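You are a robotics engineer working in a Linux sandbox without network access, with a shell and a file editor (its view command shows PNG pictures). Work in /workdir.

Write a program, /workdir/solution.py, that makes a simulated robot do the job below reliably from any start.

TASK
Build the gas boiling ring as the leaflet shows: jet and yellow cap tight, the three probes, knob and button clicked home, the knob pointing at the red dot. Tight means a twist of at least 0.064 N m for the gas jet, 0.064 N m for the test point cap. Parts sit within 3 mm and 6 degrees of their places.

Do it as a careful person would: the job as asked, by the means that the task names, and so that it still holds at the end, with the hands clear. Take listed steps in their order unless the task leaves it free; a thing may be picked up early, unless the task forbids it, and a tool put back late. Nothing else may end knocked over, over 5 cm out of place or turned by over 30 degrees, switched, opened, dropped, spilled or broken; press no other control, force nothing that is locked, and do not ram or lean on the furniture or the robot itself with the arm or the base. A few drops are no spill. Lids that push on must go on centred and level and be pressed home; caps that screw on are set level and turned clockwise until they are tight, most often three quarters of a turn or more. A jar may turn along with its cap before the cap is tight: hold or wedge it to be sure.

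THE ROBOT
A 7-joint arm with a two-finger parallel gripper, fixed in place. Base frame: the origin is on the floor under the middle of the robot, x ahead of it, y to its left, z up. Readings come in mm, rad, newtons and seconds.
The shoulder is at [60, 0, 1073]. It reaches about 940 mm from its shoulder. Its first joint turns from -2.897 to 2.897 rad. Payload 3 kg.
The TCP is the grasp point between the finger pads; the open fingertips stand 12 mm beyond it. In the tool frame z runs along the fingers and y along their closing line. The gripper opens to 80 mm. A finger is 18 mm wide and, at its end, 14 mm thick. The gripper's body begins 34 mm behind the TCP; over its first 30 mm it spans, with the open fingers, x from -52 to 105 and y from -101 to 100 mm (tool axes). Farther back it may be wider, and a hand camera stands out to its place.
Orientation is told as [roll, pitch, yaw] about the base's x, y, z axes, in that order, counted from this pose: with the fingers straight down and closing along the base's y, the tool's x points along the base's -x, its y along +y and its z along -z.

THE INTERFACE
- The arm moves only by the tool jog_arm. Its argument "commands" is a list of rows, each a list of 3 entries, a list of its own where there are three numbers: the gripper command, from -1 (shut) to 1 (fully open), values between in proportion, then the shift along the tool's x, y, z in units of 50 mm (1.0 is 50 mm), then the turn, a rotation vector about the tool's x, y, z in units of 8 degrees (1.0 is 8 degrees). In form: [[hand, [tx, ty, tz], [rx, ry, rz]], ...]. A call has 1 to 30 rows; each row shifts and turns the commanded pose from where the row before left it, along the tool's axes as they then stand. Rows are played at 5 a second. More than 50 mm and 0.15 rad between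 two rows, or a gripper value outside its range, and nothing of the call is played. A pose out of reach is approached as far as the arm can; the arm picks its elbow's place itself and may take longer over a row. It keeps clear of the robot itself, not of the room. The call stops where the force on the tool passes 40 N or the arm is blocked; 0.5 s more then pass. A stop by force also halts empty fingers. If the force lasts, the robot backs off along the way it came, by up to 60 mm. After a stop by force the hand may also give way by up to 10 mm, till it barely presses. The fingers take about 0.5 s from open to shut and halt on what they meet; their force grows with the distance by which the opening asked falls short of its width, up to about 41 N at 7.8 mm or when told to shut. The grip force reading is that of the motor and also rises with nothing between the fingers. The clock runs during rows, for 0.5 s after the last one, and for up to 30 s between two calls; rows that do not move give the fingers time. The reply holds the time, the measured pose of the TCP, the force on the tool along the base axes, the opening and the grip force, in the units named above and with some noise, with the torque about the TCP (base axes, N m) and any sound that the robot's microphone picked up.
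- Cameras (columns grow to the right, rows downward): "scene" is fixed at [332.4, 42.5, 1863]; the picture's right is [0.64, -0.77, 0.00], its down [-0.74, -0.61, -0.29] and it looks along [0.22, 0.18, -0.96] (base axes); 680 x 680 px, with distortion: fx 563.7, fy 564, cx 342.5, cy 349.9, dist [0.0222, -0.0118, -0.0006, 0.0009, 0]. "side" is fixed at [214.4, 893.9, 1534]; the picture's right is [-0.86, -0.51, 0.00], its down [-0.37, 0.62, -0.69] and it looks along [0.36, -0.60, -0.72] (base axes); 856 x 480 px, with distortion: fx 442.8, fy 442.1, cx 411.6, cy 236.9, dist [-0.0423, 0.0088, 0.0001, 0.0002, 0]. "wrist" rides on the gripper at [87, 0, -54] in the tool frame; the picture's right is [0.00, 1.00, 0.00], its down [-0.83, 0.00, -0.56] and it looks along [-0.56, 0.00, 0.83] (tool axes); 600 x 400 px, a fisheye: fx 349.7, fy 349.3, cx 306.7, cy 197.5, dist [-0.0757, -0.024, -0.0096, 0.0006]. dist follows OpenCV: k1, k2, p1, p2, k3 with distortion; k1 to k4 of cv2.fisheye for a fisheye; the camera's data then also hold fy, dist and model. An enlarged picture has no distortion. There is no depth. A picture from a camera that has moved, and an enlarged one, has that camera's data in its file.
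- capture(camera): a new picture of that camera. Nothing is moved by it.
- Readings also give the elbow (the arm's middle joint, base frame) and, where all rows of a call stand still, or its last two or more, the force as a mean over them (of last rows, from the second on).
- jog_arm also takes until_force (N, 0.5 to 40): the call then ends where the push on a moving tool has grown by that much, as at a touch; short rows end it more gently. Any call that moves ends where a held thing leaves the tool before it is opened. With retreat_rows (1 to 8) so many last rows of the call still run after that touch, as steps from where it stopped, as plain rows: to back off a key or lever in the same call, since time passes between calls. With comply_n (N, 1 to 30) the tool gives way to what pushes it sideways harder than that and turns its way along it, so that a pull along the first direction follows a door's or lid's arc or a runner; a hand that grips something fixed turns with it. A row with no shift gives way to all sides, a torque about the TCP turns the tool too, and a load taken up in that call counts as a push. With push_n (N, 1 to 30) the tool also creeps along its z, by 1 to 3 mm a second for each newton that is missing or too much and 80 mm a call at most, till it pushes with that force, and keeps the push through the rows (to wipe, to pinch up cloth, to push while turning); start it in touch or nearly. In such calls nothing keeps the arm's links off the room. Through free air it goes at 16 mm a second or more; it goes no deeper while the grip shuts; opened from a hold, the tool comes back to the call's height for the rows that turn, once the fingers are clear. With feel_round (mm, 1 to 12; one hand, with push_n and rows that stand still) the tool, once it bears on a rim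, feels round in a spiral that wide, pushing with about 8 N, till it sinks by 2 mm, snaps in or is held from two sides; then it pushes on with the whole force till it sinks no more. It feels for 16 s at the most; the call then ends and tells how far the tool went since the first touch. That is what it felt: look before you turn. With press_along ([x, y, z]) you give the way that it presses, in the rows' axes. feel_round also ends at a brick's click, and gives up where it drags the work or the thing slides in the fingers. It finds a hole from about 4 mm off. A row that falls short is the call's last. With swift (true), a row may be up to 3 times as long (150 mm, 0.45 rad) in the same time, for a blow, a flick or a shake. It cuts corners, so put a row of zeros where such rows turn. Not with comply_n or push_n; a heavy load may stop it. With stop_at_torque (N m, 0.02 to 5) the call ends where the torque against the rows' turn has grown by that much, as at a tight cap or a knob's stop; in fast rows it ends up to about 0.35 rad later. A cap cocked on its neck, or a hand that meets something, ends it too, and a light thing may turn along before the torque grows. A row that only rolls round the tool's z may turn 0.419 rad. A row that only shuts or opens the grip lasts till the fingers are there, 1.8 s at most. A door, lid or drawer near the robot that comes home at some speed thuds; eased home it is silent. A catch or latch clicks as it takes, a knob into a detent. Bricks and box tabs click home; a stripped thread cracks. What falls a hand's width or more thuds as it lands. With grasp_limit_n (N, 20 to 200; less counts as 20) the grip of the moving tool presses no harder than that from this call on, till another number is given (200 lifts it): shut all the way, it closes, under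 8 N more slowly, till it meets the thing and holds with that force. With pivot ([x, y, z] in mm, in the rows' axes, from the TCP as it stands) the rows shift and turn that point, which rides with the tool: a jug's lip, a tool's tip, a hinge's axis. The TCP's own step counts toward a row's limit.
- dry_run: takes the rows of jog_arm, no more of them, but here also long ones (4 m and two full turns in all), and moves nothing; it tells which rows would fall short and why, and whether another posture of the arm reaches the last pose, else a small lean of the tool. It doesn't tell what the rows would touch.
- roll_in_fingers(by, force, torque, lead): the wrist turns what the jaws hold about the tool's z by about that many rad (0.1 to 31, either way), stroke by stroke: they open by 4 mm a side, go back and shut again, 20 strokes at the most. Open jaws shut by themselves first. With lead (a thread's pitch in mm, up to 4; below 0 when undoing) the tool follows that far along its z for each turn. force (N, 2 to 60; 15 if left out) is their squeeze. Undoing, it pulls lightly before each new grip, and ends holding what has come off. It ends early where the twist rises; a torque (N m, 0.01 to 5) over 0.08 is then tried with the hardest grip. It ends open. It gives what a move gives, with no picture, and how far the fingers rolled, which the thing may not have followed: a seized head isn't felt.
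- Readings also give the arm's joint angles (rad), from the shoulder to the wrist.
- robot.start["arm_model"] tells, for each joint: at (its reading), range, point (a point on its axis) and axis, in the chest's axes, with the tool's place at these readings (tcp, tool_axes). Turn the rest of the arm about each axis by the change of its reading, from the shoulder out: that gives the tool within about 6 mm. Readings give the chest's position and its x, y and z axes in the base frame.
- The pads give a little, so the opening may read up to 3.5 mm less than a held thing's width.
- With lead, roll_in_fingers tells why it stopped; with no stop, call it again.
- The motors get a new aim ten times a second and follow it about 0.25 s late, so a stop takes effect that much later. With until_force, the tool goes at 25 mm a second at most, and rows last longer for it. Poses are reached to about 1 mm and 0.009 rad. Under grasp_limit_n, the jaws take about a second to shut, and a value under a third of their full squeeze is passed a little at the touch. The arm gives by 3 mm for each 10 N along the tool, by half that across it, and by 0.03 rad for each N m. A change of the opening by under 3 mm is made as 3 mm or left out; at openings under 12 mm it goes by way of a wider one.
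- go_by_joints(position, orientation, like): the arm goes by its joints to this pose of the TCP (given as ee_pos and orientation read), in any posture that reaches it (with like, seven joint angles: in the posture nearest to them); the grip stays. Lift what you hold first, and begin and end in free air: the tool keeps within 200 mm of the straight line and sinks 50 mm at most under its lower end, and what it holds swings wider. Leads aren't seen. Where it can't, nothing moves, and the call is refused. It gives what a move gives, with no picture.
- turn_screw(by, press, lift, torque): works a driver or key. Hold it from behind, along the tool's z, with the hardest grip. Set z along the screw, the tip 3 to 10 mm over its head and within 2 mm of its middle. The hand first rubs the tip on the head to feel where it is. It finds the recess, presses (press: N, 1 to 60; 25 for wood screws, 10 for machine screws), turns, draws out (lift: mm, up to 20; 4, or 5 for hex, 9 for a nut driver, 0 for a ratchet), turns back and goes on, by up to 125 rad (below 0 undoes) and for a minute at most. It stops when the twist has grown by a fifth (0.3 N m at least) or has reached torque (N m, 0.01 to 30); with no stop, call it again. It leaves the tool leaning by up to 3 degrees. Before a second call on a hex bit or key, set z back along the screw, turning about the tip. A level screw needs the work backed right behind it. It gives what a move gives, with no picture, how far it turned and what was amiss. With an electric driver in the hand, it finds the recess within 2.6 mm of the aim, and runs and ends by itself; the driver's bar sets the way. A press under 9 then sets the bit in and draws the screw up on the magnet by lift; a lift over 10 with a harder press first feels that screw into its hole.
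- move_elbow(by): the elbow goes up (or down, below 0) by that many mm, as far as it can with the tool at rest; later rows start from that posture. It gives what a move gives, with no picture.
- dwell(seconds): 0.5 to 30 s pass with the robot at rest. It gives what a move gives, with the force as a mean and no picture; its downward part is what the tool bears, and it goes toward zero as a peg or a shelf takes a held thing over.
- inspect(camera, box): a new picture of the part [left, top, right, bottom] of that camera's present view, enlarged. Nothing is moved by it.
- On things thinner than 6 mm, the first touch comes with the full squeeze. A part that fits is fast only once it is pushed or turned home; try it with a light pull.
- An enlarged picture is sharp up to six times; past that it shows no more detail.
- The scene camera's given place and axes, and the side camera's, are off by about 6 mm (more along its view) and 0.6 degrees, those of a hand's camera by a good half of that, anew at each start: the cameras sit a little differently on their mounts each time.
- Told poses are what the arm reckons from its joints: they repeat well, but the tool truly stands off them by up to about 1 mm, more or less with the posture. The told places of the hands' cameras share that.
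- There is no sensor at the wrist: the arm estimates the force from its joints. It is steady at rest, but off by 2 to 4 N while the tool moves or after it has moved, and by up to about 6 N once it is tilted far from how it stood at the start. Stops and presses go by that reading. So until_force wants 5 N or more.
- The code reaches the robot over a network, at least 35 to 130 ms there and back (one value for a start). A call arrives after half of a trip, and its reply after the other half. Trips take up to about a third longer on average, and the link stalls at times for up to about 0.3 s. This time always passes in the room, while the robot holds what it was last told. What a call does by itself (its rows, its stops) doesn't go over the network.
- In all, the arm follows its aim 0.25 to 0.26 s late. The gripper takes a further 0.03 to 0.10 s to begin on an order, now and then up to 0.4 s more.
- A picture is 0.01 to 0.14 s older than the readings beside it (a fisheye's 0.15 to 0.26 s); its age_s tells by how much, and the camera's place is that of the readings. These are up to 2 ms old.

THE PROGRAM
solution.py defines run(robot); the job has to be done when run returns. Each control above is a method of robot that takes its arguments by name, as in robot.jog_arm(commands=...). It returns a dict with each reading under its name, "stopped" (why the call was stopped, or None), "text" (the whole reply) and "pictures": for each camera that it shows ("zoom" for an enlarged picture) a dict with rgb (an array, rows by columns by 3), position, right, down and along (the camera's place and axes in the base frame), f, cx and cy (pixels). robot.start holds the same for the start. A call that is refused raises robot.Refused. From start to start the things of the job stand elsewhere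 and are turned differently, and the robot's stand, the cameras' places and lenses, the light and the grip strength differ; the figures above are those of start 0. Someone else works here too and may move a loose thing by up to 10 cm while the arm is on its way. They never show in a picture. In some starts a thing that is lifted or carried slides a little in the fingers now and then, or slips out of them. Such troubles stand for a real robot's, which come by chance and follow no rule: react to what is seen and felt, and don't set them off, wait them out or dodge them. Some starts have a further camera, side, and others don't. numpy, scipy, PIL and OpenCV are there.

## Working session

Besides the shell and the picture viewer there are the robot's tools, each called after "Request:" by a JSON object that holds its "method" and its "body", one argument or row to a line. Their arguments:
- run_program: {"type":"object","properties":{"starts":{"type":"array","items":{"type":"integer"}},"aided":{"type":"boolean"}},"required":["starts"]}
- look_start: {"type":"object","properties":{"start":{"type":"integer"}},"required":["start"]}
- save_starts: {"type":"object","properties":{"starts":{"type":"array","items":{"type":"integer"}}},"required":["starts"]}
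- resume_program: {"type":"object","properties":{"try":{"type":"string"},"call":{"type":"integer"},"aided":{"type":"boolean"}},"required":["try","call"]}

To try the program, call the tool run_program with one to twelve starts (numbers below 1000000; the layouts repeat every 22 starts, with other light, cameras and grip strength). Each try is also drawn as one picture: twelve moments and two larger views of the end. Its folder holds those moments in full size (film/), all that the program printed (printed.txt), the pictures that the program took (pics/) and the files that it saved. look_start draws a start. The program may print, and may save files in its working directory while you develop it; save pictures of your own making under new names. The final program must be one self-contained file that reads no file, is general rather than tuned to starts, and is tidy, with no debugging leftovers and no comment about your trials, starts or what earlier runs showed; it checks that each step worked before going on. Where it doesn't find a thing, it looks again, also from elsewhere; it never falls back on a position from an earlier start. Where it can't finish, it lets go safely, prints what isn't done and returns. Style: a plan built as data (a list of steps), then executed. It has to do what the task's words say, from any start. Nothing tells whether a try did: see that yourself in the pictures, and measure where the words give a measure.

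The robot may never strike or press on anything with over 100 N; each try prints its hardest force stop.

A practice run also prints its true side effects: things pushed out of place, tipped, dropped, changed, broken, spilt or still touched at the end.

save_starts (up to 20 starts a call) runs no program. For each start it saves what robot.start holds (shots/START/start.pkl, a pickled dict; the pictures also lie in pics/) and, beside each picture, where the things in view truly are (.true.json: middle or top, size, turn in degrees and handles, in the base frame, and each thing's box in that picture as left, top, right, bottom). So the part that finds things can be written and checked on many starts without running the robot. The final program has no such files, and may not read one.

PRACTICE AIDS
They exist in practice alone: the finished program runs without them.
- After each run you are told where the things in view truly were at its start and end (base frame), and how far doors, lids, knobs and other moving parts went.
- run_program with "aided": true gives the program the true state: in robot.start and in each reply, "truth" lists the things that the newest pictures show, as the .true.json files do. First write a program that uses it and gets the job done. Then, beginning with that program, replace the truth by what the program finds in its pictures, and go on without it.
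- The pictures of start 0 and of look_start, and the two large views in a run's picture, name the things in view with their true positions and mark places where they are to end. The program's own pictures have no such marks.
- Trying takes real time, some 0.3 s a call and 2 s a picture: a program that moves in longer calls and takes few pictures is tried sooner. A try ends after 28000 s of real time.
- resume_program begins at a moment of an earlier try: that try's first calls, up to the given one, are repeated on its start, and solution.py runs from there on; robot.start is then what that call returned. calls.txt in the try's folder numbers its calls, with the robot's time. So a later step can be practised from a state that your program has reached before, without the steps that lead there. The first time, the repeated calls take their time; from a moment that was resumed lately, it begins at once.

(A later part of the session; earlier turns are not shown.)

```bash
cd /workdir && ls . src dev && wc -l src/*.py && cat src/a_geom.py src/b_fit.py
```

```text
.:
dev
pics
runs
shots
solution.py
src
start0
v

dev:
base3.pkl
build.py
collect.py
colours.py
cols.pkl
e1.py
e2.py
e3.py
e4.py
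e5.py
e6.py
e7.py
fitbase.py
fitfing.py
fithand.py
fitparts.py
lib.py
mont.py
mounts3.pkl
pfit.py
showlog.py
t1.py
t2.py
t3.py
t4.py
x0.py

src:
a_geom.py
b_fit.py
c_shapes.py
d_arm.py
e_relief.py
f_eyes.py
g_parts.py
h_find.py
i_bench.py
  217 src/a_geom.py
  159 src/b_fit.py
   48 src/c_shapes.py
  115 src/d_arm.py
   61 src/e_relief.py
   52 src/f_eyes.py
  103 src/g_parts.py
  136 src/h_find.py
  109 src/i_bench.py
 1000 total
"""Builds the gas boiling ring as its leaflet shows."""
import functools
import itertools
from dataclasses import dataclass, field

import cv2
import numpy as np
from scipy import ndimage
from scipy.spatial.transform import Rotation

# ---------------------------------------------------------------- poses (4 x 4, mm)

X, Y, Z = np.eye(3)


def unit(v):
    v = np.asarray(v, float)
    return v / (np.linalg.norm(v, axis=-1, keepdims=True) + 1e-12)


def pose(place=(0, 0, 0), turn=(0, 0, 0)):
    """A pose from a place and a rotation vector or matrix."""
    T = np.eye(4)
    turn = np.asarray(turn, float)
    T[:3, :3] = turn if turn.ndim == 2 else cv2.Rodrigues(turn)[0]
    T[:3, 3] = place
    return T


def spin(axis, angle):
    return pose(turn=np.asarray(axis, float) * angle)


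def inverse(T):
    return pose(-T[:3, :3].T @ T[:3, 3], T[:3, :3].T)


def apply(T, points):
    """The points as placed by a pose, or by each of a stack of poses."""
    place = T[:3, 3] if T.ndim == 2 else T[:, None, :3, 3]
    return np.asarray(points, float) @ np.swapaxes(T[..., :3, :3], -1, -2) + place


def shifted(T, by):
    return pose(by) @ T


def raised(T, by):
    return shifted(T, by * Z)


def dot(a, b):
    return np.sum(a * b, axis=-1)


def ramp(value, low, high):
    """0 at low, 1 at high, in proportion between them."""
    return np.clip((value - low) / (high - low), 0, 1)


def circle(count):
    return 2 * np.pi * np.arange(count) / count


def rotvec(T):
    return Rotation.from_matrix(T[:3, :3]).as_rotvec()


def angle_between(a, b):
    return float(np.arccos(np.clip(unit(a) @ unit(b), -1, 1)))


def wrapped(angle, period=2 * np.pi):
    return (angle + period / 2) % period - period / 2


def heading(v):
    return float(np.arctan2(v[1], v[0]))


def level(angle):
    return np.array([np.cos(angle), np.sin(angle), 0.0])


def swing(a, b):
    """The shortest turn that takes direction a to direction b."""
    axis = np.cross(a, b)
    if np.linalg.norm(axis) < 1e-9:
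        axis = np.cross(a, X if abs(unit(a)[0]) < 0.9 else Y)
    return spin(unit(axis), angle_between(a, b))


# ---------------------------------------------------------------- solids and their visible edges

def lathe(profile, sides=32, at=None):
    """A solid of revolution from (radius, height) corners that run anticlockwise."""
    angles = circle(sides)
    corners, rings = [], []
    for r, z in profile:
        count = sides if r > 0 else 1
        rings.append([len(corners) + i % count for i in range(sides)])
        corners += [(r * np.cos(a), r * np.sin(a), z) for a in angles[:count]]
    faces = []
    for low, high in zip(rings, rings[1:] + rings[:1]):
        for i in range(sides):
            j = (i + 1) % sides
            face = list(dict.fromkeys([low[i], low[j], high[j], high[i]]))
            if len(face) > 2:
                faces.append(face)
    return apply(np.eye(4) if at is None else at, corners), faces


def peg(radius, low, high, bevel=0.0, sides=32, at=None):
    top = [(radius, high - bevel), (radius - bevel, high)] if bevel else [(radius, high)]
    return lathe([(0, low), (radius, low), *top, (0, high)], sides, at)


def prism(outline, low, high, at=None, top=None):
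    """A convex anticlockwise outline drawn out along z, to another at the top if one is given."""
    n = len(outline)
    corners = [(x, y, low) for x, y in outline] + [(x, y, high) for x, y in top or outline]
    faces = [list(range(n))[::-1], list(range(n, 2 * n))]
    faces += [[i, (i + 1) % n, n + (i + 1) % n, n + i] for i in range(n)]
    return apply(np.eye(4) if at is None else at, corners), faces


def oblong(xs, ys):
    return [(xs[0], ys[0]), (xs[1], ys[0]), (xs[1], ys[1]), (xs[0], ys[1])]


def block(xs, ys, zs, at=None):
    return prism(oblong(xs, ys), *zs, at)


class Mesh:
    """Closed solids, with the edges that a camera can see of them."""

    def __init__(self, *solids):
        triangles, normals, edges, first = [], [], {}, 0
        for corners, faces in solids:
            for face in faces:
                a, b, c = corners[face[:3]]
                normals.append(unit(np.cross(b - a, c - a)))
                face = [first + i for i in face]
                triangles += [(face[0], i, j, len(normals) - 1) for i, j in zip(face[1:], face[2:])]
                for i, j in zip(face, face[1:] + face[:1]):
                    edges.setdefault((min(i, j), max(i, j)), []).append(len(normals) - 1)
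            first += len(corners)
        self.corners = np.vstack([corners for corners, _ in solids])
        normals, triangles = np.array(normals), np.array(triangles)
        self.triangles, self.facing = triangles[:, :3], normals[triangles[:, 3]]
        sides = normals[np.array(list(edges.values()))]
        bend = np.sum(sides[:, 0] * sides[:, 1], axis=1)
        bent = bend < 0.9999
        self.edges, self.sides, self.sharp = np.array(list(edges))[bent], sides[bent], bend[bent] < 0.87
        low, high = self.corners.min(axis=0), self.corners.max(axis=0)
        self.middle, self.size = (low + high) / 2, float(np.max(high - low))

    @functools.cache
    def skin(self, spacing):
        """Points strewn evenly over the faces, and the faces' normals there."""
        a, b, c = np.swapaxes(self.corners[self.triangles], 0, 1)
        ends = np.cumsum(np.linalg.norm(np.cross(b - a, c - a), axis=1) / 2)
        which = np.searchsorted(ends, np.arange(0, ends[-1], spacing ** 2))
        u, v = (np.arange(len(which))[:, None] * [0.7548777, 0.5698403] % 1).T[:, :, None]
        u, v = np.where(u + v > 1, 1 - u, u), np.where(u + v > 1, 1 - v, v)
        return a[which] + u * (b - a)[which] + v * (c - a)[which], self.facing[which]

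    @functools.cache
    def core(self, count):
        """So many points just under the faces."""
        points, normals = self.skin(self.size / 40)
        return (points - normals)[np.linspace(0, len(points) - 1, count).astype(int)]

    @functools.cache
    def cloud(self, spacing):
        """Points on the faces and all along the edges."""
        a, b = self.corners[self.edges[:, 0]], self.corners[self.edges[:, 1]]
        counts = np.ceil(np.linalg.norm(b - a, axis=1) / spacing).astype(int)
        along = [np.linspace(p, q, n + 1)[1:-1] for p, q, n in zip(a, b, counts)]
        return np.vstack([self.corners, self.skin(spacing)[0], *along])

    def hides(self, eye, points):
        """Which of the points lie behind the solids, seen from the eye."""
        corners = self.corners[self.triangles] - eye
        front = np.sum(corners[:, 0] * self.facing, axis=1) < -1e-6
        corners, facing, rays = corners[front], self.facing[front], points - eye
        hidden = np.zeros(len(points), bool)
        if not len(points) or not len(corners):
            return hidden
        walls = np.cross(corners, np.roll(corners, -1, axis=1)).astype(np.float32)
        i, j = np.nonzero((rays.astype(np.float32) @ walls[:, 0].T <= 0)
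                          & (rays.astype(np.float32) @ walls[:, 1].T <= 0))
        keep = np.sum(rays[i] * walls[j, 2], axis=1) <= 0
        i, j = i[keep], j[keep]
        share = np.sum(corners[j, 0] * facing[j], axis=1) / (np.sum(rays[i] * facing[j], axis=1) - 1e-12)
        hidden[i[(share > 0) & ((1 - share) * np.linalg.norm(rays[i], axis=1) > 0.4)]] = True
        return hidden

    def outline(self, eye, spacing):
        """Points on the visible edges: the edge's two corners, the share along it, and if it is a rim."""
        a, b = self.corners[self.edges[:, 0]], self.corners[self.edges[:, 1]]
        front = np.einsum('eij,ej->ei', self.sides, eye - a) > 0
        rim = front[:, 0] != front[:, 1]
        shown = np.nonzero(rim | (self.sharp & front.any(axis=1)))[0]
        lengths = np.linalg.norm(np.cross(b - a, unit(eye - a))[shown], axis=1)
        ends = np.cumsum(lengths)
        marks = np.arange(spacing / 2, ends[-1], spacing)
        which = np.searchsorted(ends, marks)
        share = 1 - (ends[which] - marks) / lengths[which]
        which = shown[which]
        seen = ~self.hides(eye, a[which] + share[:, None] * (b - a)[which])
        return self.edges[which[seen]], share[seen], rim[which[seen]]

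    def along(self, edges, share):
        a, b = self.corners[edges[:, 0]], self.corners[edges[:, 1]]
        return a + share[:, None] * (b - a), unit(b - a)


# ---------------------------------------------------------------- pictures and edge fitting

class View:
    """An undistorted picture with the camera's told pose."""

    def __init__(self, picture, mount=None, tool=None, opening=None):
        self.rgb = np.ascontiguousarray(picture['rgb'])
        self.f, self.middle = picture['f'], np.array([picture['cx'], picture['cy']])
        axes = np.array([picture['right'], picture['down'], picture['along']], float).T
        self.told = pose(picture['position'], Rotation.from_matrix(axes).as_matrix())
        self.camera = self.told if mount is None else self.told @ mount
        self.tool, self.opening = tool, opening
        self.size = np.array(self.rgb.shape[1::-1])
        self.kept = {}

    @property
    def eye(self):
        return self.camera[:3, 3]

    def flatten(self, points):
        return points[..., :2] / np.maximum(points[..., 2:], 1e-3) * self.f + self.middle

    def project(self, points):
        return self.flatten(apply(inverse(self.camera), points))

    def rays(self, pixels):
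        flat = (np.asarray(pixels, float) - self.middle) / self.f
        return unit(np.concatenate([flat, np.ones_like(flat[..., :1])], axis=-1)) @ self.camera[:3, :3].T

    def on_plane(self, pixels, height):
        rays = self.rays(pixels)
        return self.eye + rays * (height - self.eye[2]) / np.minimum(rays[..., 2:], -1e-3)

    def scale(self, point):
        """Pixels to a mm at that point."""
        return self.f / max(apply(inverse(self.camera), point)[2], 1.0)

    def inside(self, pixels, margin=0.0):
        return np.all((pixels >= margin) & (pixels <= self.size - 1 - margin), axis=-1)

    def cover(self, mesh, T):
        """The pixels that the solids cover."""
        mask = np.zeros(self.rgb.shape[:2], np.uint8)
        for triangle in np.rint(self.project(apply(T, mesh.corners))).clip(-9999, 9999).astype(np.int32)[mesh.triangles]:
            cv2.fillConvexPoly(mask, triangle, 1)
        return cv2.dilate(mask, np.ones((7, 7), np.uint8)) > 0

    def smooth(self, sigma):
        """The picture blurred, on a scale that gives dark and light parts a like contrast."""
        sigma = round(2 ** (round(2 * np.log2(sigma)) / 2), 2)
        if sigma not in self.kept:
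            tones = cv2.GaussianBlur(self.rgb.astype(np.float32), (0, 0), sigma)
            self.kept[sigma] = 20 * np.sqrt(tones + 8)
        return self.kept[sigma]

    def grain(self, sigma):
        """Where the picture has edges and which way they face, as vectors at twice their angle."""
        key = 'grain', round(2 * np.log2(max(sigma, 0.7)))
        if key not in self.kept:
            sigma = 2 ** (key[1] / 2)
            tones = self.smooth(max(0.5 * sigma, 0.7))
            dx, dy = (cv2.Sobel(tones, -1, *order) * max(0.5 * sigma, 1.2) / 3 for order in ((1, 0), (0, 1)))
            power = dot(dx, dx) + dot(dy, dy)
            facing = np.dstack([dot(dx, dx) - dot(dy, dy), 2 * dot(dx, dy)]) / (power + 250)[..., None]
            self.kept[key] = cv2.GaussianBlur(facing, (0, 0), sigma)

    def sample(self, pixels, sigma=1.0):
        pixels = np.atleast_2d(pixels).astype(np.float32)
        grid = pixels.reshape(len(pixels), -1, 2)
        out = cv2.remap(self.smooth(sigma), grid, None, cv2.INTER_LINEAR, borderMode=cv2.BORDER_REPLICATE)
        return out.reshape(*pixels.shape[:-1], 3)

    def colours(self, pixels):
        return (self.sample(pixels, 1.4) / 20) ** 2 - 8


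class Trace:
    """A mesh's visible edges in one view, each with the picture's edges that cross its normal."""

    def __init__(self, view, mesh, T, reach, count, screens=(), only=None):
        self.view = view
        eye = apply(inverse(T), view.eye)
        corners = view.project(apply(T, mesh.corners))
        low, high = np.clip(corners.min(0), 0, view.size), np.clip(corners.max(0), 0, view.size)
        focus = view.eye + view.rays((low + high) / 2) * np.linalg.norm(eye - mesh.corners.mean(0))
        self.scale = view.scale(focus)
        spacing = max(5 * np.linalg.norm(high - low) / count, 2.0) / self.scale
        edges, share, rim = mesh.outline(eye, spacing)
        points, tangents = mesh.along(edges, share)
        world = apply(T, points)
        pixels = view.project(world)
        keep = view.inside(pixels, 4) & (apply(inverse(view.camera), world)[:, 2] > 10)
        if only is not None:
            keep &= only(points)
        for screen, S in screens:
            keep[keep] = ~screen.hides(apply(inverse(S), view.eye), apply(inverse(S), world[keep]))
        self.shown = keep.mean() if len(keep) else 0.0
        self.edges, self.share, self.rim = edges[keep], share[keep], rim[keep]
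        self.points, self.pixels = points[keep], pixels[keep]
        way = unit(view.project(apply(T, self.points + 0.1 * tangents[keep])) - self.pixels)
        self.normals = way[:, ::-1] * [1, -1]
        self._search(way, reach * self.scale)

    def _search(self, way, reach):
        step = max(reach / 14, 0.7)
        half = int(max(reach / step, 4)) + 2
        if not len(way):
            self.offsets = self.strength = np.zeros((0, 2 * half - 3))
            return
        across = np.arange(-half, half + 1) * step
        sigma = max(0.9 * step, 1.0)
        grid = (self.pixels[:, None, None] + across[None, :, None, None] * self.normals[:, None, None]
                + np.array([-2.0, 0, 2.0])[None, None, :, None] * sigma * way[:, None, None])
        tones = self.view.sample(grid, sigma)
        slope = np.linalg.norm((tones[:, 2:] - tones[:, :-2]).mean(axis=2), axis=-1) / (2 * step)
        drift = np.linalg.norm(tones[:, 2:-2, 2] - tones[:, 2:-2, 0], axis=-1) / (4 * sigma)
        a, b, c = slope[:, :-2], slope[:, 1:-1], slope[:, 2:]
        contrast = np.maximum(b - 1.2 * drift, 0) * np.hypot(sigma, 1.2) * 1.45
        peak = (b > a) & (b >= c) & (contrast > 3.5)
        self.offsets = across[2:-2] + step * 0.5 * (a - c) / np.minimum(a - 2 * b + c, -1e-6)
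        self.strength = np.where(peak, contrast / (contrast + 12), 0)

    def match(self, seen, tolerance):
        """The misses (mm) of the points, given in camera axes, and the weight of each."""
        moved = self.slide(seen)
        miss = moved[:, None] - self.offsets / self.scale
        worth = self.strength / (1 + (miss / tolerance) ** 2)
        best = np.argmax(worth, axis=1)[:, None]
        miss = np.take_along_axis(miss, best, 1)[:, 0]
        return miss, np.take_along_axis(self.strength, best, 1)[:, 0] / (1 + (miss / tolerance) ** 2) ** 2

    def support(self, seen, tolerance):
        """How well the picture's edges bear out the points (0 to 1)."""
        weights = self.match(seen, max(tolerance, 1 / self.scale))[1]
        return float(weights.sum() / (len(weights) + 5))

    def slide(self, seen):
        return np.sum((self.view.flatten(seen) - self.pixels) * self.normals, axis=1) / self.scale


def adjust(traces, seen, values, spread, reach, centre=0.0, rounds=5):
    """Robust least squares: seen(values) gives each trace's points in its camera's axes."""
    values, spread = np.array(values, float), np.array(spread, float)
    nudges = np.diag(np.minimum(spread * 1e-2, 1e-3))
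    now = seen(values)
    moved = np.concatenate([t.slide(p) for t, p in zip(traces, now)])
    slopes = np.array([(np.concatenate([t.slide(p) for t, p in zip(traces, seen(values + d))]) - moved) / d.sum()
                       for d in nudges]).T
    for tolerance in reach * np.geomspace(0.7, 0.25, rounds):
        pairs = [t.match(p, max(tolerance, 0.6 / t.scale)) for t, p in zip(traces, now)]
        miss, weight = (np.concatenate(part) for part in zip(*pairs))
        weight = weight / (reach * 0.8) ** 2
        normal = slopes.T @ (slopes * weight[:, None]) + np.diag(spread ** -2)
        values -= np.linalg.solve(normal, slopes.T @ (miss * weight) + (values - centre) / spread ** 2)
        now = seen(values)
    return values
```

```bash
cd /workdir && cat src/c_shapes.py src/d_arm.py src/e_relief.py src/f_eyes.py
```

```text
# ---------------------------------------------------------------- the shapes of the hand and the things

def spot(x, y, z=0.0, turn=0.0):
    return pose((x, y, z), (0, 0, turn))


def finger(at):
    pad = [(-8.8, -5.5), (8.8, -5.5), (8.8, 9.7), (5.4, 11.7), (-5.4, 11.7), (-8.8, 9.7)]
    flat = at @ spin(X, np.pi / 2)
    return [prism(pad, -9.4, 0, flat), prism(pad, -14.4, -9.4, flat),
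            prism(oblong((-10.7, 10.7), (20.5, 25.6)), -27.5, -5.9, at, oblong((-9, 9), (8.2, 16))),
            block((-10.7, 10.7), (12, 26), (-36, -27.5), at)]


@functools.cache
def fingers(gap):
    return Mesh(*finger(spot(0, gap / 2)), *finger(spot(0, -gap / 2, 0, np.pi)))


PALM = Mesh(prism(oblong((-31, 31), (-104, 102)), -98, -34, top=oblong((-18, 18), (-101, 100))),
            block((-53, -29), (-18, 18), (-92, -42)),
            block((-15, 15), (-15, 15), (-30, 0), pose((87, 0, -54), -0.59 * Y)),
            prism(oblong((30, 55), (-6, 6)), -108, -68, top=oblong((80, 105), (-6, 6))),
            block((-40, 40), (-96, 100), (-148, -100)), peg(47, -200, -98, sides=12)).cloud(9.0)
JOINT = 62 * np.array([[np.cos(a) * np.sin(b), np.sin(a) * np.sin(b), -np.cos(b)]
                       for a in circle(8) for b in (0.3, 0.9, 1.5)])

BENCH_HEIGHT, PLATE, MAT = 740.0, 70.7, 8.0
PROBE_SEATS = {'left': (-44, 0), 'front': (0, -44), 'right': (44, 0)}
CORNERS = [spot(*112 * level(a)[:2], 0, a) for a in np.pi / 4 + circle(4)]
TEST_POINT, SPINDLE, STEM, RED_DOT = (-80, -137), (0, -137), (80, -137), (0, -101)

BASE = Mesh(
    block((-119, 119), (-167.1, 119), (-60, -1.8)),
    lathe([(54.9, 0), (60, 0), (60, 4), (57.6, 7.9), (54.9, 7.9)], 48),
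    peg(15, 0, 12.1, 1.2), peg(3.85, 12.1, 20.8, 0.9, 16),
    *[lathe([(5, 0), (8.5, 0), (8.5, 12), (6.4, 12), (5, 10.6)], 24, spot(*at)) for at in PROBE_SEATS.values()],
    *[lathe([(10.5, 0), (16, 0), (16, 25.9), (12.3, 25.9), (10.5, 23.9)], 4, pose(at[:3, 3])) for at in CORNERS],
    peg(3.85, -1, 0.3, 0, 24, spot(*RED_DOT)),
    peg(12.05, 0, 8.45, 1.2, 32, spot(*SPINDLE)), peg(3.95, 8.45, 17.8, 0, 16, spot(*SPINDLE)),
    peg(9, 0, 4.8, 0, 6, spot(*TEST_POINT, 0, np.pi / 6)), peg(3.87, 4.8, 13.75, 0.9, 16, spot(*TEST_POINT)),
    peg(10.9, 0, 3.8, 0, 32, spot(*STEM)), peg(4, 3.8, 11.65, 0, 16, spot(*STEM)))
PLATE_TOP = Mesh(block((-120, 120), (-168, 120), (-2, 0)), block((60, 90), (120, 140), (-40, -20)))
LEAFLET = Mesh(block((-211, 211), (0, 2), (0, 299), spin(X, -0.54)))
PROBE_HOLDER = Mesh(peg(9, 0, 11.5, sides=12))
REST_HOLDER = Mesh(block((-12, 12), (-12, 12), (0, 22)))


# ---------------------------------------------------------------- the arm

DOWN = pose(turn=np.diag([-1.0, 1.0, -1.0]))
UPPER_ARM, FOREARM, WRIST_ASIDE, WRIST_ALONG = 326.6, 392.8, 88.0, 207.0
ROW_MM, ROW_RAD = 50.0, np.radians(8)


class Hitch(Exception):
    """Something did not go as planned; the step may be tried again."""


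class Posture:
    """How the arm stands, elbow up, for each of a stack of tool poses."""

    def __init__(self, shoulder, tools):
        x, y, z, place = np.moveaxis(tools[:, :3], -1, 0)
        hub = place - WRIST_ALONG * z - shoulder
        hinge = np.cross(Z, unit(hub * [1, 1, 0]))
        for _ in range(12):
            aside = unit(np.cross(z, hinge))
            wrist = hub - WRIST_ASIDE * aside
            span, out = np.linalg.norm(wrist, axis=1), unit(wrist * [1, 1, 0])
            bend = np.arccos(np.clip((span ** 2 + FOREARM ** 2 - UPPER_ARM ** 2) / (2 * span * FOREARM), -1, 1))
            slope = (np.arcsin(wrist[:, 2] / span) - bend - 0.212)[:, None]
            fore, side = out * np.cos(slope) + Z * np.sin(slope), np.cross(Z, out)
            square = np.cross(fore, z)
            hinge = unit(0.15 * hinge + square * np.where(dot(square, side) < 0, -1, 1)[:, None])
        self.azimuth = np.arctan2(out[:, 1], out[:, 0])
        self.roll = wrapped(np.arctan2(dot(y, aside), -dot(x, aside)) + 0.785) - 0.785
        nod = np.arctan2(dot(square, hinge), dot(fore, z))
        twist = np.arccos(np.clip(dot(side, hinge), -1, 1))
        loads = np.array([ramp(span, 660, 717), ramp(span, 330, 225), ramp(np.abs(self.roll + 0.785), 2.2, 2.8),
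                          ramp(nod, 0.5, -0.5), ramp(nod, 2.4, 3.05), ramp(twist, 0.9, 1.7)])
        self.strain = np.where(loads.max(axis=0) < 1, np.sum(loads ** 2, axis=0), np.inf)
        joints = [wrist + across * hinge - back * fore for across in (-70, 0, 70) for back in (0, 110, 220)]
        self.joints = shoulder + np.stack(joints + [hub, (hub + wrist) / 2], axis=1)


class Arm:
    """The robot's controls, in terms of tool poses."""

    def __init__(self, robot):
        self.robot, self.reading, self.grip = robot, robot.start, 1.0
        self.shoulder = np.add(robot.start['chest position'], robot.start['arm_model']['point'][0])

    @property
    def tool(self):
        turn = Rotation.from_euler('xyz', self.reading['orientation']).as_matrix()
        return pose(self.reading['ee_pos'], turn) @ DOWN

    @property
    def opening(self):
        return self.reading['grip_width']

    def posture(self, tools):
        return Posture(self.shoulder, np.reshape(tools, (-1, 4, 4)))

    def call(self, control, **arguments):
        reply = getattr(self.robot, control)(**arguments)
        if 'ee_pos' in reply:
            self.reading = reply
        return reply

    def still(self, count):
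        return [[self.grip, [0, 0, 0], [0, 0, 0]]] * count

    def rows(self, poses, step=40.0, turn=0.13):
        """The rows that lead from where the tool stands through the poses."""
        rows, last = [], self.tool
        for target in poses:
            change = inverse(last) @ target
            shift, rotation = change[:3, 3], rotvec(change)
            count = int(max(np.linalg.norm(shift) / step, np.linalg.norm(rotation) / turn)) + 1
            for i in range(count):
                along = pose(turn=rotation * i / count)[:3, :3].T @ shift / count
                rows.append([self.grip, (along / ROW_MM).tolist(), (rotation / count / ROW_RAD).tolist()])
            last = target
        return rows

    def follow(self, poses, step=40.0, **options):
        """Moves through the poses; gives the reason if the move was stopped."""
        rows = self.rows(poses, step) + self.still(2)
        for first in range(0, len(rows), 30):
            stopped = self.call('jog_arm', commands=rows[first:first + 30], **options)['stopped']
            if stopped:
                return stopped
        return None

    def move(self, *poses, step=40.0):
        stopped = self.follow(poses, step)
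        if stopped:
            raise Hitch(f'the arm was stopped: {stopped}')

    def set_jaws(self, opening, **options):
        self.grip = float(np.clip(opening / 40 - 1, -1, 1))
        self.call('jog_arm', commands=self.still(3), **options)

    def between(self, start, end, count):
        """Poses on the way from one to another, turning the way that the wrist's last joint allows."""
        ends = self.posture([start, end])
        lean = rotvec(swing(start[:3, 2], end[:3, 2]))
        roll = rotvec(inverse(pose(turn=lean) @ start) @ end)[2]
        allowed = np.diff(ends.roll - ends.azimuth)[0]
        roll = allowed + wrapped(roll - allowed)
        poses = []
        for share in np.linspace(0, 1, count):
            T = pose(turn=lean * share) @ start @ spin(Z, roll * share)
            T[:3, 3] = start[:3, 3] + share * (end - start)[:3, 3]
            out = (T[:3, 3] - self.shoulder) * [1, 1, 0]
            if 0 < share < 1:
                T[:3, 3] += unit(out) * max(290 - np.linalg.norm(out), 0)
            poses.append(T)
        return np.array(poses)


# ---------------------------------------------------------------- the bench as a height map

class Relief:
    """The height of whatever stands on the bench, on a grid round the robot."""

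    CELL, COUNT = 2.0, 1200

    def __init__(self, floor):
        self.floor, self.heights = floor, np.full((self.COUNT, self.COUNT), floor, np.float32)
        self._swollen = {}

    def copy(self):
        other = Relief(self.floor)
        other.heights[:] = self.heights
        return other

    def cells(self, points):
        index = np.clip(np.rint(points[..., :2] / self.CELL + self.COUNT / 2), 0, self.COUNT - 1).astype(int)
        return index[..., 0], index[..., 1]

    def places(self, rows, columns):
        return (np.stack([rows, columns], axis=-1) - self.COUNT / 2) * self.CELL

    def add(self, mesh, T):
        points = apply(T, mesh.cloud(1.3))
        np.maximum.at(self.heights, self.cells(points), points[:, 2].astype(np.float32))
        self._swollen = {}

    def swollen(self, margin):
        if margin not in self._swollen:
            size = 2 * round(margin / self.CELL) + 1
            shape = cv2.getStructuringElement(cv2.MORPH_ELLIPSE if size < 20 else cv2.MORPH_RECT, (size, size))
            self._swollen[margin] = cv2.dilate(self.heights, shape)
        return self._swollen[margin]

    def under(self, points, margin=2):
        """The greatest height within the margin of each point."""
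        return self.swollen(margin)[self.cells(np.asarray(points))]

    def support(self, point):
        """The height of the flat on which a thing at that point would lie."""
        return float(np.median(self.heights[self.cells(point + 14 * np.array([level(a) for a in circle(9)]))]))

    def room(self, points, margin):
        """How far each set of points could sink before it meets something within the margin."""
        return np.min(points[..., 2] - self.under(points, margin), axis=-1)

    def hand_room(self, arm, tools, opening, margin):
        """The same for the hand and the forearm, at each of the tool poses."""
        tools = np.reshape(tools, (-1, 4, 4))
        joints = (arm.posture(tools).joints[:, :, None] + JOINT).reshape(len(tools), -1, 3)
        return np.minimum.reduce([self.room(apply(tools, fingers(round(opening)).cloud(3.0)), margin),
                                  self.room(apply(tools, PALM), margin + 2) - 1.5,
                                  self.room(joints, margin + 10) - 8])

    def screens(self, eyes, point):
        """Whether something stands between each eye and the point."""
        way = unit(eyes - point)[:, None] * np.arange(14, 200, 3)[:, None]
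        return self.room(point + way, 2) < 0


# ---------------------------------------------------------------- the cameras

class Eyes:
    """Takes enlarged pictures, and picks the places to take them from."""

    def __init__(self, arm):
        self.arm, self.lenses = arm, arm.robot.start['pictures']
        self.rig = inverse(arm.tool) @ View(self.lenses['wrist']).told
        self.mount = np.eye(4)

    def pixel(self, camera, point):
        """Where a point lies in the camera's distorted picture, and the pixels to a mm there."""
        lens = self.lenses[camera]
        place = self.arm.tool @ self.rig if camera == 'wrist' else View(lens).told
        seen = apply(inverse(place), point)
        matrix = np.array([[lens['f'], 0, lens['cx']], [0, lens.get('fy', lens['f']), lens['cy']], [0, 0, 1]])
        project = cv2.fisheye.projectPoints if lens.get('model') == 'fisheye' else cv2.projectPoints
        pixel = project(seen.reshape(1, 1, 3), np.zeros(3), np.zeros(3), matrix, np.array(lens['dist'], float))[0]
        return pixel.ravel(), lens['f'] / np.linalg.norm(seen)

    def zoom(self, point, radius, camera='wrist'):
        """A picture of what lies within the radius of the point."""
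        size = np.array(self.lenses[camera]['rgb'].shape[1::-1])
        pixel, scale = self.pixel(camera, point)
        half = min(max(radius * scale, 34), size.min() / 2)
        middle = np.clip(pixel, half, size - half)
        box = np.rint([*(middle - half), *(middle + half)]).astype(int).tolist()
        picture = self.arm.call('inspect', camera=camera, box=box)['pictures']['zoom']
        if camera != 'wrist':
            return View(picture)
        view = View(picture, self.mount, opening=self.arm.opening)
        view.tool = view.told @ inverse(self.rig)
        return view

    def viewpoint(self, relief, point, distance, unlike=()):
        """A free tool pose that aims the camera at the point, from another side than the given views."""
        stretch, yaws, pitches = np.array(list(itertools.product((0.8, 1, 1.3, 1.7), circle(12), (1.1, 0.8, 0.5, 0.25, 0, -0.3)))).T
        tools = np.array([spin(Z, yaw) @ spin(Y, pitch) @ DOWN for yaw, pitch in zip(yaws, pitches)])
        looks = (tools @ self.rig)[:, :3]
        eyes = point - (distance * stretch)[:, None] * looks[:, :, 2]
        tools[:, :3, 3] = eyes - looks[:, :, 3]
        posture, now = self.arm.posture(tools), self.arm.posture(self.arm.tool)
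        cost = (2 * posture.strain + 4 * (1 + looks[:, 2, 2]) + 2 * np.abs(stretch - 1) + 0.6 * pitches ** 2
                + 0.1 * np.abs(posture.roll - now.roll) + 3 * relief.screens(eyes, point))
        cost[relief.hand_room(self.arm, tools, self.arm.opening, 16) < 15] = np.inf
        for view in unlike:
            cost += 2 * ramp(looks[:, :, 2] @ unit(point - view.eye), 0.75, 1.0)
        if np.isinf(cost.min()):
            raise Hitch('there is no place to look from')
        return tools[np.argmin(cost)]
```

```bash
cd /workdir && cat src/g_parts.py src/h_find.py
```

```text
# ---------------------------------------------------------------- the parts and the ways to hold them

@dataclass
class Hold:
    """The tool's pose in a part's frame, the part's width there, and how poor a hold it is."""
    at: np.ndarray
    width: float
    cost: float


def holds(width, band, best, turns=(0,), aside=0.0, offsets=(0,), leans=(0, 15, 25, 35, 45, 55), cost=0.0):
    """The holds across a band of a part's height, with the hand leaning about the jaws' closing line."""
    found = []
    line = np.linspace(*band, 41)[:, None] * Z
    for lean, offset, height in itertools.product(np.unique([leans, np.negative(leans)]), offsets,
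                                                  np.arange(best - 9, best + 10, 1.5)):
        at = pose((offset, 0, height)) @ spin(Y, np.radians(lean)) @ DOWN
        x, _, z = apply(inverse(at), line).T
        touch = np.mean((np.abs(x) < 8.5) & (z > -5.5) & (z < 11)) * (band[1] - band[0])
        if touch >= 3:
            poor = cost + 6 / touch + (lean / 30) ** 2 + 0.02 * abs(lean) + 0.15 * abs(offset) + 0.08 * abs(height - best)
            found += [Hold(spot(0, aside, 0, turn) @ at, width, poor) for turn in turns]
    return found


@dataclass(eq=False)
class Kind:
    """A sort of part: z is its axis, and its foot is at z = 0."""
    name: str
    paint: str
    mesh: Mesh
    holds: list
    falls: tuple
    order: int = 0
    holder: Mesh = None
    share: float = 0.5

    def __post_init__(self):
        self.holds.sort(key=lambda hold: hold.cost)

    def spins(self, count=24):
        """Turns about its axis that leave it looking the same."""
        return np.array([spin(Z, angle) for angle in circle(self.order or count)])

    @functools.cache
    def lies(self, fallen):
        """The ways it may be turned as it rests on the bench, on its foot or otherwise."""
        if fallen:
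            return [spin(Z, yaw) @ fall for fall in self.falls
                    for yaw in circle(1 if fall[2, 2] < -0.99 and not self.order else 18)]
        tilts = [np.eye(4)] + [spin(level(way), 0.3) for way in circle(0 if self.holder else 6)]
        return [tilt @ spin(Z, yaw / (self.order or 1)) for tilt in tilts
                for yaw in circle(24 // self.order if self.order else 1)]


def bored(radius, height, bevel):
    return lathe([(0, 10), (4.3, 10), (4.3, 1), (5.3, 0), (radius, 0), (radius, height - bevel),
                  (radius - bevel, height), (0, height)], 24)


def probe(name, paint, tip):
    shape = lathe([(0, 0), (4.5, 0), (4.5, 11.6), (6, 11.6), (6, 38), (4, 41), *tip], 16)
    return Kind(name, paint, Mesh(shape), holds(12, (12, 38), 33, leans=(0, 15, 30, 45)) + holds(12, (12, 38), 28, **LYING),
                (ON_SIDE,), holder=PROBE_HOLDER, share=0.3)


ON_SIDE, UPSIDE_DOWN = spin(Y, np.pi / 2), spin(Y, np.pi)
LYING = dict(offsets=(-10, -8.5, -7, -5.5, -4, 4, 5.5, 7, 8.5, 10), leans=(35, 45, 55, 90), cost=1.0)
BOTH_WAYS = (0, np.pi)

YELLOW_CAP = Kind('test point cap', 'yellow', Mesh(bored(9, 15, 1)),
                  holds(18, (0, 14), 15) + holds(18, (0, 14), 12, **LYING), (ON_SIDE, UPSIDE_DOWN))
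JET = Kind('gas jet', 'brass', Mesh(lathe([(0, 10), (4.3, 10), (4.3, 1), (5.3, 0), (8.5, 0), (8.5, 16), (4, 20), (0, 20)], 6)),
           holds(14.7, (0, 16), 14) + holds(17, (0, 16), 12, (np.pi / 6,), **LYING),
           (ON_SIDE @ spin(Z, np.pi / 6), spin(Y, 2.2) @ spin(Z, np.pi / 6)), 6)
IGNITER = probe('igniter', 'white', [(1, 41), (1, 53), (0, 53)])
THERMOCOUPLE = probe('thermocouple', 'copper', [(3, 41), (3, 50), (1.2, 56), (0, 56)])
PILOT = probe('pilot burner', 'blue', [(6, 47.1), (6, 50), (0, 50)])
SPILL_RING = Kind('spill ring', 'black', Mesh(lathe([(60.8, 0), (86.7, 0), (86.7, 17.6), (82, 17.6), (82, 2.8), (64.75, 2.8),
                                                     (64.75, 6.2), (60.8, 6.2)], 48)),
                  holds(4.7, (3, 17.6), 16.5, BOTH_WAYS, aside=84.3, leans=(0, 15, 30)), (UPSIDE_DOWN,))
BODY = Kind('burner body', 'steel', Mesh(lathe([(15.5, 0), (21, 0), (21, 26), (23, 34), (29, 34), (29, 44), (23.7, 44),
                                                (22.5, 42.8), (22.5, 36), (15.5, 36)])),
            holds(58, (34, 44), 42), (spin(Y, 1.33), UPSIDE_DOWN))
FLAME_RING = Kind('flame ring', 'brass', Mesh(lathe([(16, 0), (21, 0), (21, 7), (29, 7), (29, 19), (17, 19), (16, 18)])),
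                  holds(58, (7, 19), 19.5), (UPSIDE_DOWN,))
BURNER_CAP = Kind('burner cap', 'black', Mesh(lathe([(0, 0), (15, 0), (15, 5.7), (29, 5.7), (29, 13.2), (18, 15.5), (0, 16)])),
                  holds(58, (5.7, 13.2), 16.5), (UPSIDE_DOWN,))
PAN_REST = Kind('pan rest', 'black', Mesh(block((-7, 7), (-7, 7), (0, 80.5)),
                                          prism([(-73.9, 72), (-7, 58.9), (-7, 80.6), (-70.8, 80.6), (-73.9, 78.7)],
                                                -6, 6, spin(X, np.pi / 2))),
                holds(14, (30, 80.5), 73, BOTH_WAYS), (spin(X, np.pi / 2), spin(X, -np.pi / 2)), 1, REST_HOLDER)
BEZEL = Kind('knob bezel', 'red', Mesh(lathe([(12.5, 0), (28, 0), (28, 6), (26, 8), (12.5, 8)])),
             holds(56, (0, 6), 12.8), (UPSIDE_DOWN,))
POINTER = Mesh(block((-1.6, 1.6), (3.9, 17.1), (28, 28.3)))
KNOB = Kind('gas knob', 'black', Mesh(bored(20, 13, 2), block((-5, 5), (-18.6, 18.6), (13, 28.2)),
                                      block((-1.6, 1.6), (3.9, 17.1), (28, 28.3))),
            holds(10, (13, 28.2), 26, (np.pi / 2, -np.pi / 2)) + holds(40, (0, 11), 14, circle(12), leans=(0, 20), cost=1.5),
            (spin(Y, 2.25), spin(Y, -2.25), UPSIDE_DOWN), 1)
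BUTTON = Kind('spark button', 'red', Mesh(bored(9, 16, 2)),
              holds(18, (0, 14), 15) + holds(18, (0, 14), 12, **LYING), (ON_SIDE, UPSIDE_DOWN))


# ---------------------------------------------------------------- finding things in pictures

def paint(view, name):
    """How surely each pixel shows that paint (0 to 1); the robot's own fingers show none."""
    if 'paints' not in view.kept:
        rgb = cv2.GaussianBlur(view.rgb.astype(np.float32), (0, 0), 1.0) + 6
        warm, sunny, light = np.log(rgb[..., 0] / rgb[..., 1]), np.log(rgb[..., 1] / rgb[..., 2]), rgb.max(axis=2)
        tint = np.hypot(warm, sunny)
        green = ramp(warm, -0.09, -0.16) * ramp(sunny, -0.12, -0.04)
        wood = ramp(warm + sunny, 0.12, 0.22) * ramp(warm, 0.0, 0.05) * ramp(tint, 0.6, 0.45) * ramp(light, 40, 60)
        golden = ramp(warm - 0.55 * sunny, 0.12, 0.0)
        glare = ramp(light, 215, 240) * ramp(sunny - 2.5 * warm, 0.0, 0.12)
        paints = dict(
            green=green, bench=np.maximum(green, wood), clear=np.ones_like(green),
            red=ramp(warm, 0.35, 0.5) * ramp(sunny - 0.3 * warm, 0.15, 0.03),
            yellow=ramp(sunny, 0.65, 0.9) * golden * ramp(light, 70, 110),
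            brass=np.maximum(ramp(sunny, 0.33, 0.48) * ramp(sunny, 1.15, 0.9) * golden, glare),
            copper=ramp(warm, 0.2, 0.35) * ramp(sunny, 0.15, 0.3) * ramp(warm - 0.5 * sunny, 0.02, 0.12),
            blue=ramp(warm + sunny, -0.25, -0.45) * ramp(sunny, -0.05, -0.15),
            black=np.maximum(ramp(tint, 0.17, 0.09) * ramp(light, 190, 110), ramp(light, 55, 35)),
            white=ramp(tint, 0.2, 0.11) * ramp(light, 70, 120),
            steel=ramp(tint, 0.22, 0.1) * ramp(light, 45, 75))
        clear = np.prod([~view.cover(*screen) for screen in hand_screens(view)], axis=0)
        view.kept['paints'] = {key: (mask * clear).astype(np.float32) for key, mask in paints.items()}
    return view.kept['paints'][name]


def hand_screens(view):
    return [] if view.tool is None else [(fingers(round(view.opening + 0.5)), view.tool)]


def fit(mesh, T, views, spread, reaches, screens=(), count=220, axes=np.eye(4)):
    """The pose near T that suits the pictures, and how well each of them bears it out (0 to 1).

    The spread tells how far T may be off along the axes (mm) and about them (rad)."""
    frame = pose(apply(T, mesh.middle), axes[:3, :3])
    rest = inverse(frame) @ T

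    def placed(values):
        return frame @ pose(values[:3], values[3:]) @ rest

    def seen(values):
        return [apply(inverse(trace.view.camera) @ placed(values), trace.points) for trace in traces]

    values = np.zeros(6)
    for reach in reaches:
        traces = [Trace(view, mesh, placed(values), reach, count, [*screens, *hand_screens(view)]) for view in views]
        values = adjust(traces, seen, values, spread, reach)
    return placed(values), np.array([trace.support(points, reaches[-1] / 2) for trace, points in zip(traces, seen(values))])


def search(view, mesh, poses, radius, step, colour='clear', share=0.5):
    """Slides each pose over the level; gives (score, pose) at the best place of each, the highest first."""
    marks = np.linspace(-radius, radius, 2 * round(radius / step) + 1)
    shifts = np.stack(np.meshgrid(marks, marks, 0), axis=-1).reshape(-1, 3)
    grain = view.grain(step * view.scale(apply(poses[0], mesh.middle)) * 0.6)
    to_camera, found = inverse(view.camera), []
    slides = (shifts @ to_camera[:3, :3].T).astype(np.float32)[:, None]

    def swept(picture, points):
        pixels = view.flatten(points.astype(np.float32) + slides).astype(np.float32)
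        return cv2.remap(picture, pixels, None, cv2.INTER_LINEAR)

    for T in poses:
        spacing = mesh.size / (14 if mesh.size < 150 else 22)
        points, tangents = mesh.along(*mesh.outline(apply(inverse(T), view.eye), spacing)[:2])
        seen = apply(to_camera @ T, points)
        way = unit(view.flatten(apply(to_camera @ T, points + 0.1 * tangents)) - view.flatten(seen)) @ [1, 1j]
        edges = (swept(grain, seen).view(np.complex64)[..., 0] @ -np.conj(way ** 2)).real / (len(points) + 8)
        painted = swept(paint(view, colour), apply(to_camera @ T, mesh.core(30))).mean(axis=1)
        scores = (edges + 0.08) * ramp(painted, 0, 1.4 * share)
        found.append((scores.max(), shifted(T, shifts[np.argmax(scores)])))
    return sorted(found, key=lambda pair: -pair[0])


def paint_share(view, mesh, T, name, screens=()):
    """How much of what the picture shows of the solids has that paint."""
    points = apply(T, mesh.core(300))
    for screen, S in [*screens, *hand_screens(view)]:
        points = points[~screen.hides(apply(inverse(S), view.eye), apply(inverse(S), points))]
    pixels = view.project(points)
    columns, rows = np.rint(pixels[view.inside(pixels)]).astype(int).T
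    return float(paint(view, name)[rows, columns].sum() / (len(rows) + 10))


def resting(kind, turn, place, ground):
    """The part so turned, with its middle over the place, as low as it can lie there."""
    drop = np.min(apply(turn, kind.mesh.corners - kind.mesh.middle)[:, 2])
    height = ground.support(place)
    if 0.5 < turn[2, 2] < 0.99 and height < ground.floor + 2 * MAT:
        height = ground.floor
    return pose((*place[:2], height - drop)) @ turn @ pose(-kind.mesh.middle)


def sweep(view, kind, ground, turns):
    """The part's likeliest pose in each block of the pictured bench that has its paint: (score, pose)."""
    block_size, found = 56.0, []
    middle = view.on_plane(view.size / 2, ground.floor)
    for i, j in itertools.product(range(-6, 7), repeat=2):
        place = middle + block_size * np.array([i, j, 0])
        pixel, scale = view.project(place + kind.mesh.middle[2] * Z), view.scale(place)
        if not view.inside(pixel) or ground.support(place) > ground.floor + 30:
            continue
        half = (block_size + kind.mesh.size) * scale / 2
        window = tuple(slice(max(int(at - half), 0), int(at + half)) for at in pixel[::-1])
        if (paint(view, 'bench')[window].mean() > 0.2
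                and paint(view, kind.paint)[window].sum() > 0.015 * (kind.mesh.size * scale) ** 2 * kind.share):
            poses = [resting(kind, turn, place, ground) for turn in turns]
            step = np.clip(kind.mesh.size / 20, 1.5, 3)
            found.append(search(view, kind.mesh, poses, block_size / 2, step, kind.paint, kind.share)[0])
    return found


def likeness(kind, T, views, supports, screens=()):
    """How surely each picture shows that part at that pose."""
    shares = np.array([paint_share(view, kind.mesh, T, kind.paint, screens) for view in views])
    return supports * ramp(shares, 0.03, kind.share)


def recognise(kind, views, place, radius, ground, fallen, known=(), tries=4):
    """The part's likeliest pose near the place, and how surely each picture shows it; the last one leads."""
    view, found = views[-1], []
    fine = max(1.5 / view.scale(place), 0.6)
    step = max(radius / 12, fine)
    starts = list(known)
    for way in fallen:
        poses = [resting(kind, turn, place, ground) for turn in kind.lies(way)]
        starts += [T for _, T in search(view, kind.mesh, poses, radius, step, kind.paint, kind.share)[:tries]]
    for T in starts:
        lean = 0.03 if kind.holder and T[2, 2] > 0.9 else 0.12
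        spread = [5, 5, 1.5 if len(views) == 1 else 4, lean, lean, 0.2]
        T, supports = fit(kind.mesh, T, views, spread, np.geomspace(max(2 * step, 3), fine, 4), count=160)
        found.append((T, likeness(kind, T, views, supports)))
    return max(found, key=lambda pair: pair[1].mean() + pair[1][-1] + 0.06 * (pair[0][2, 2] > 0.85))
```

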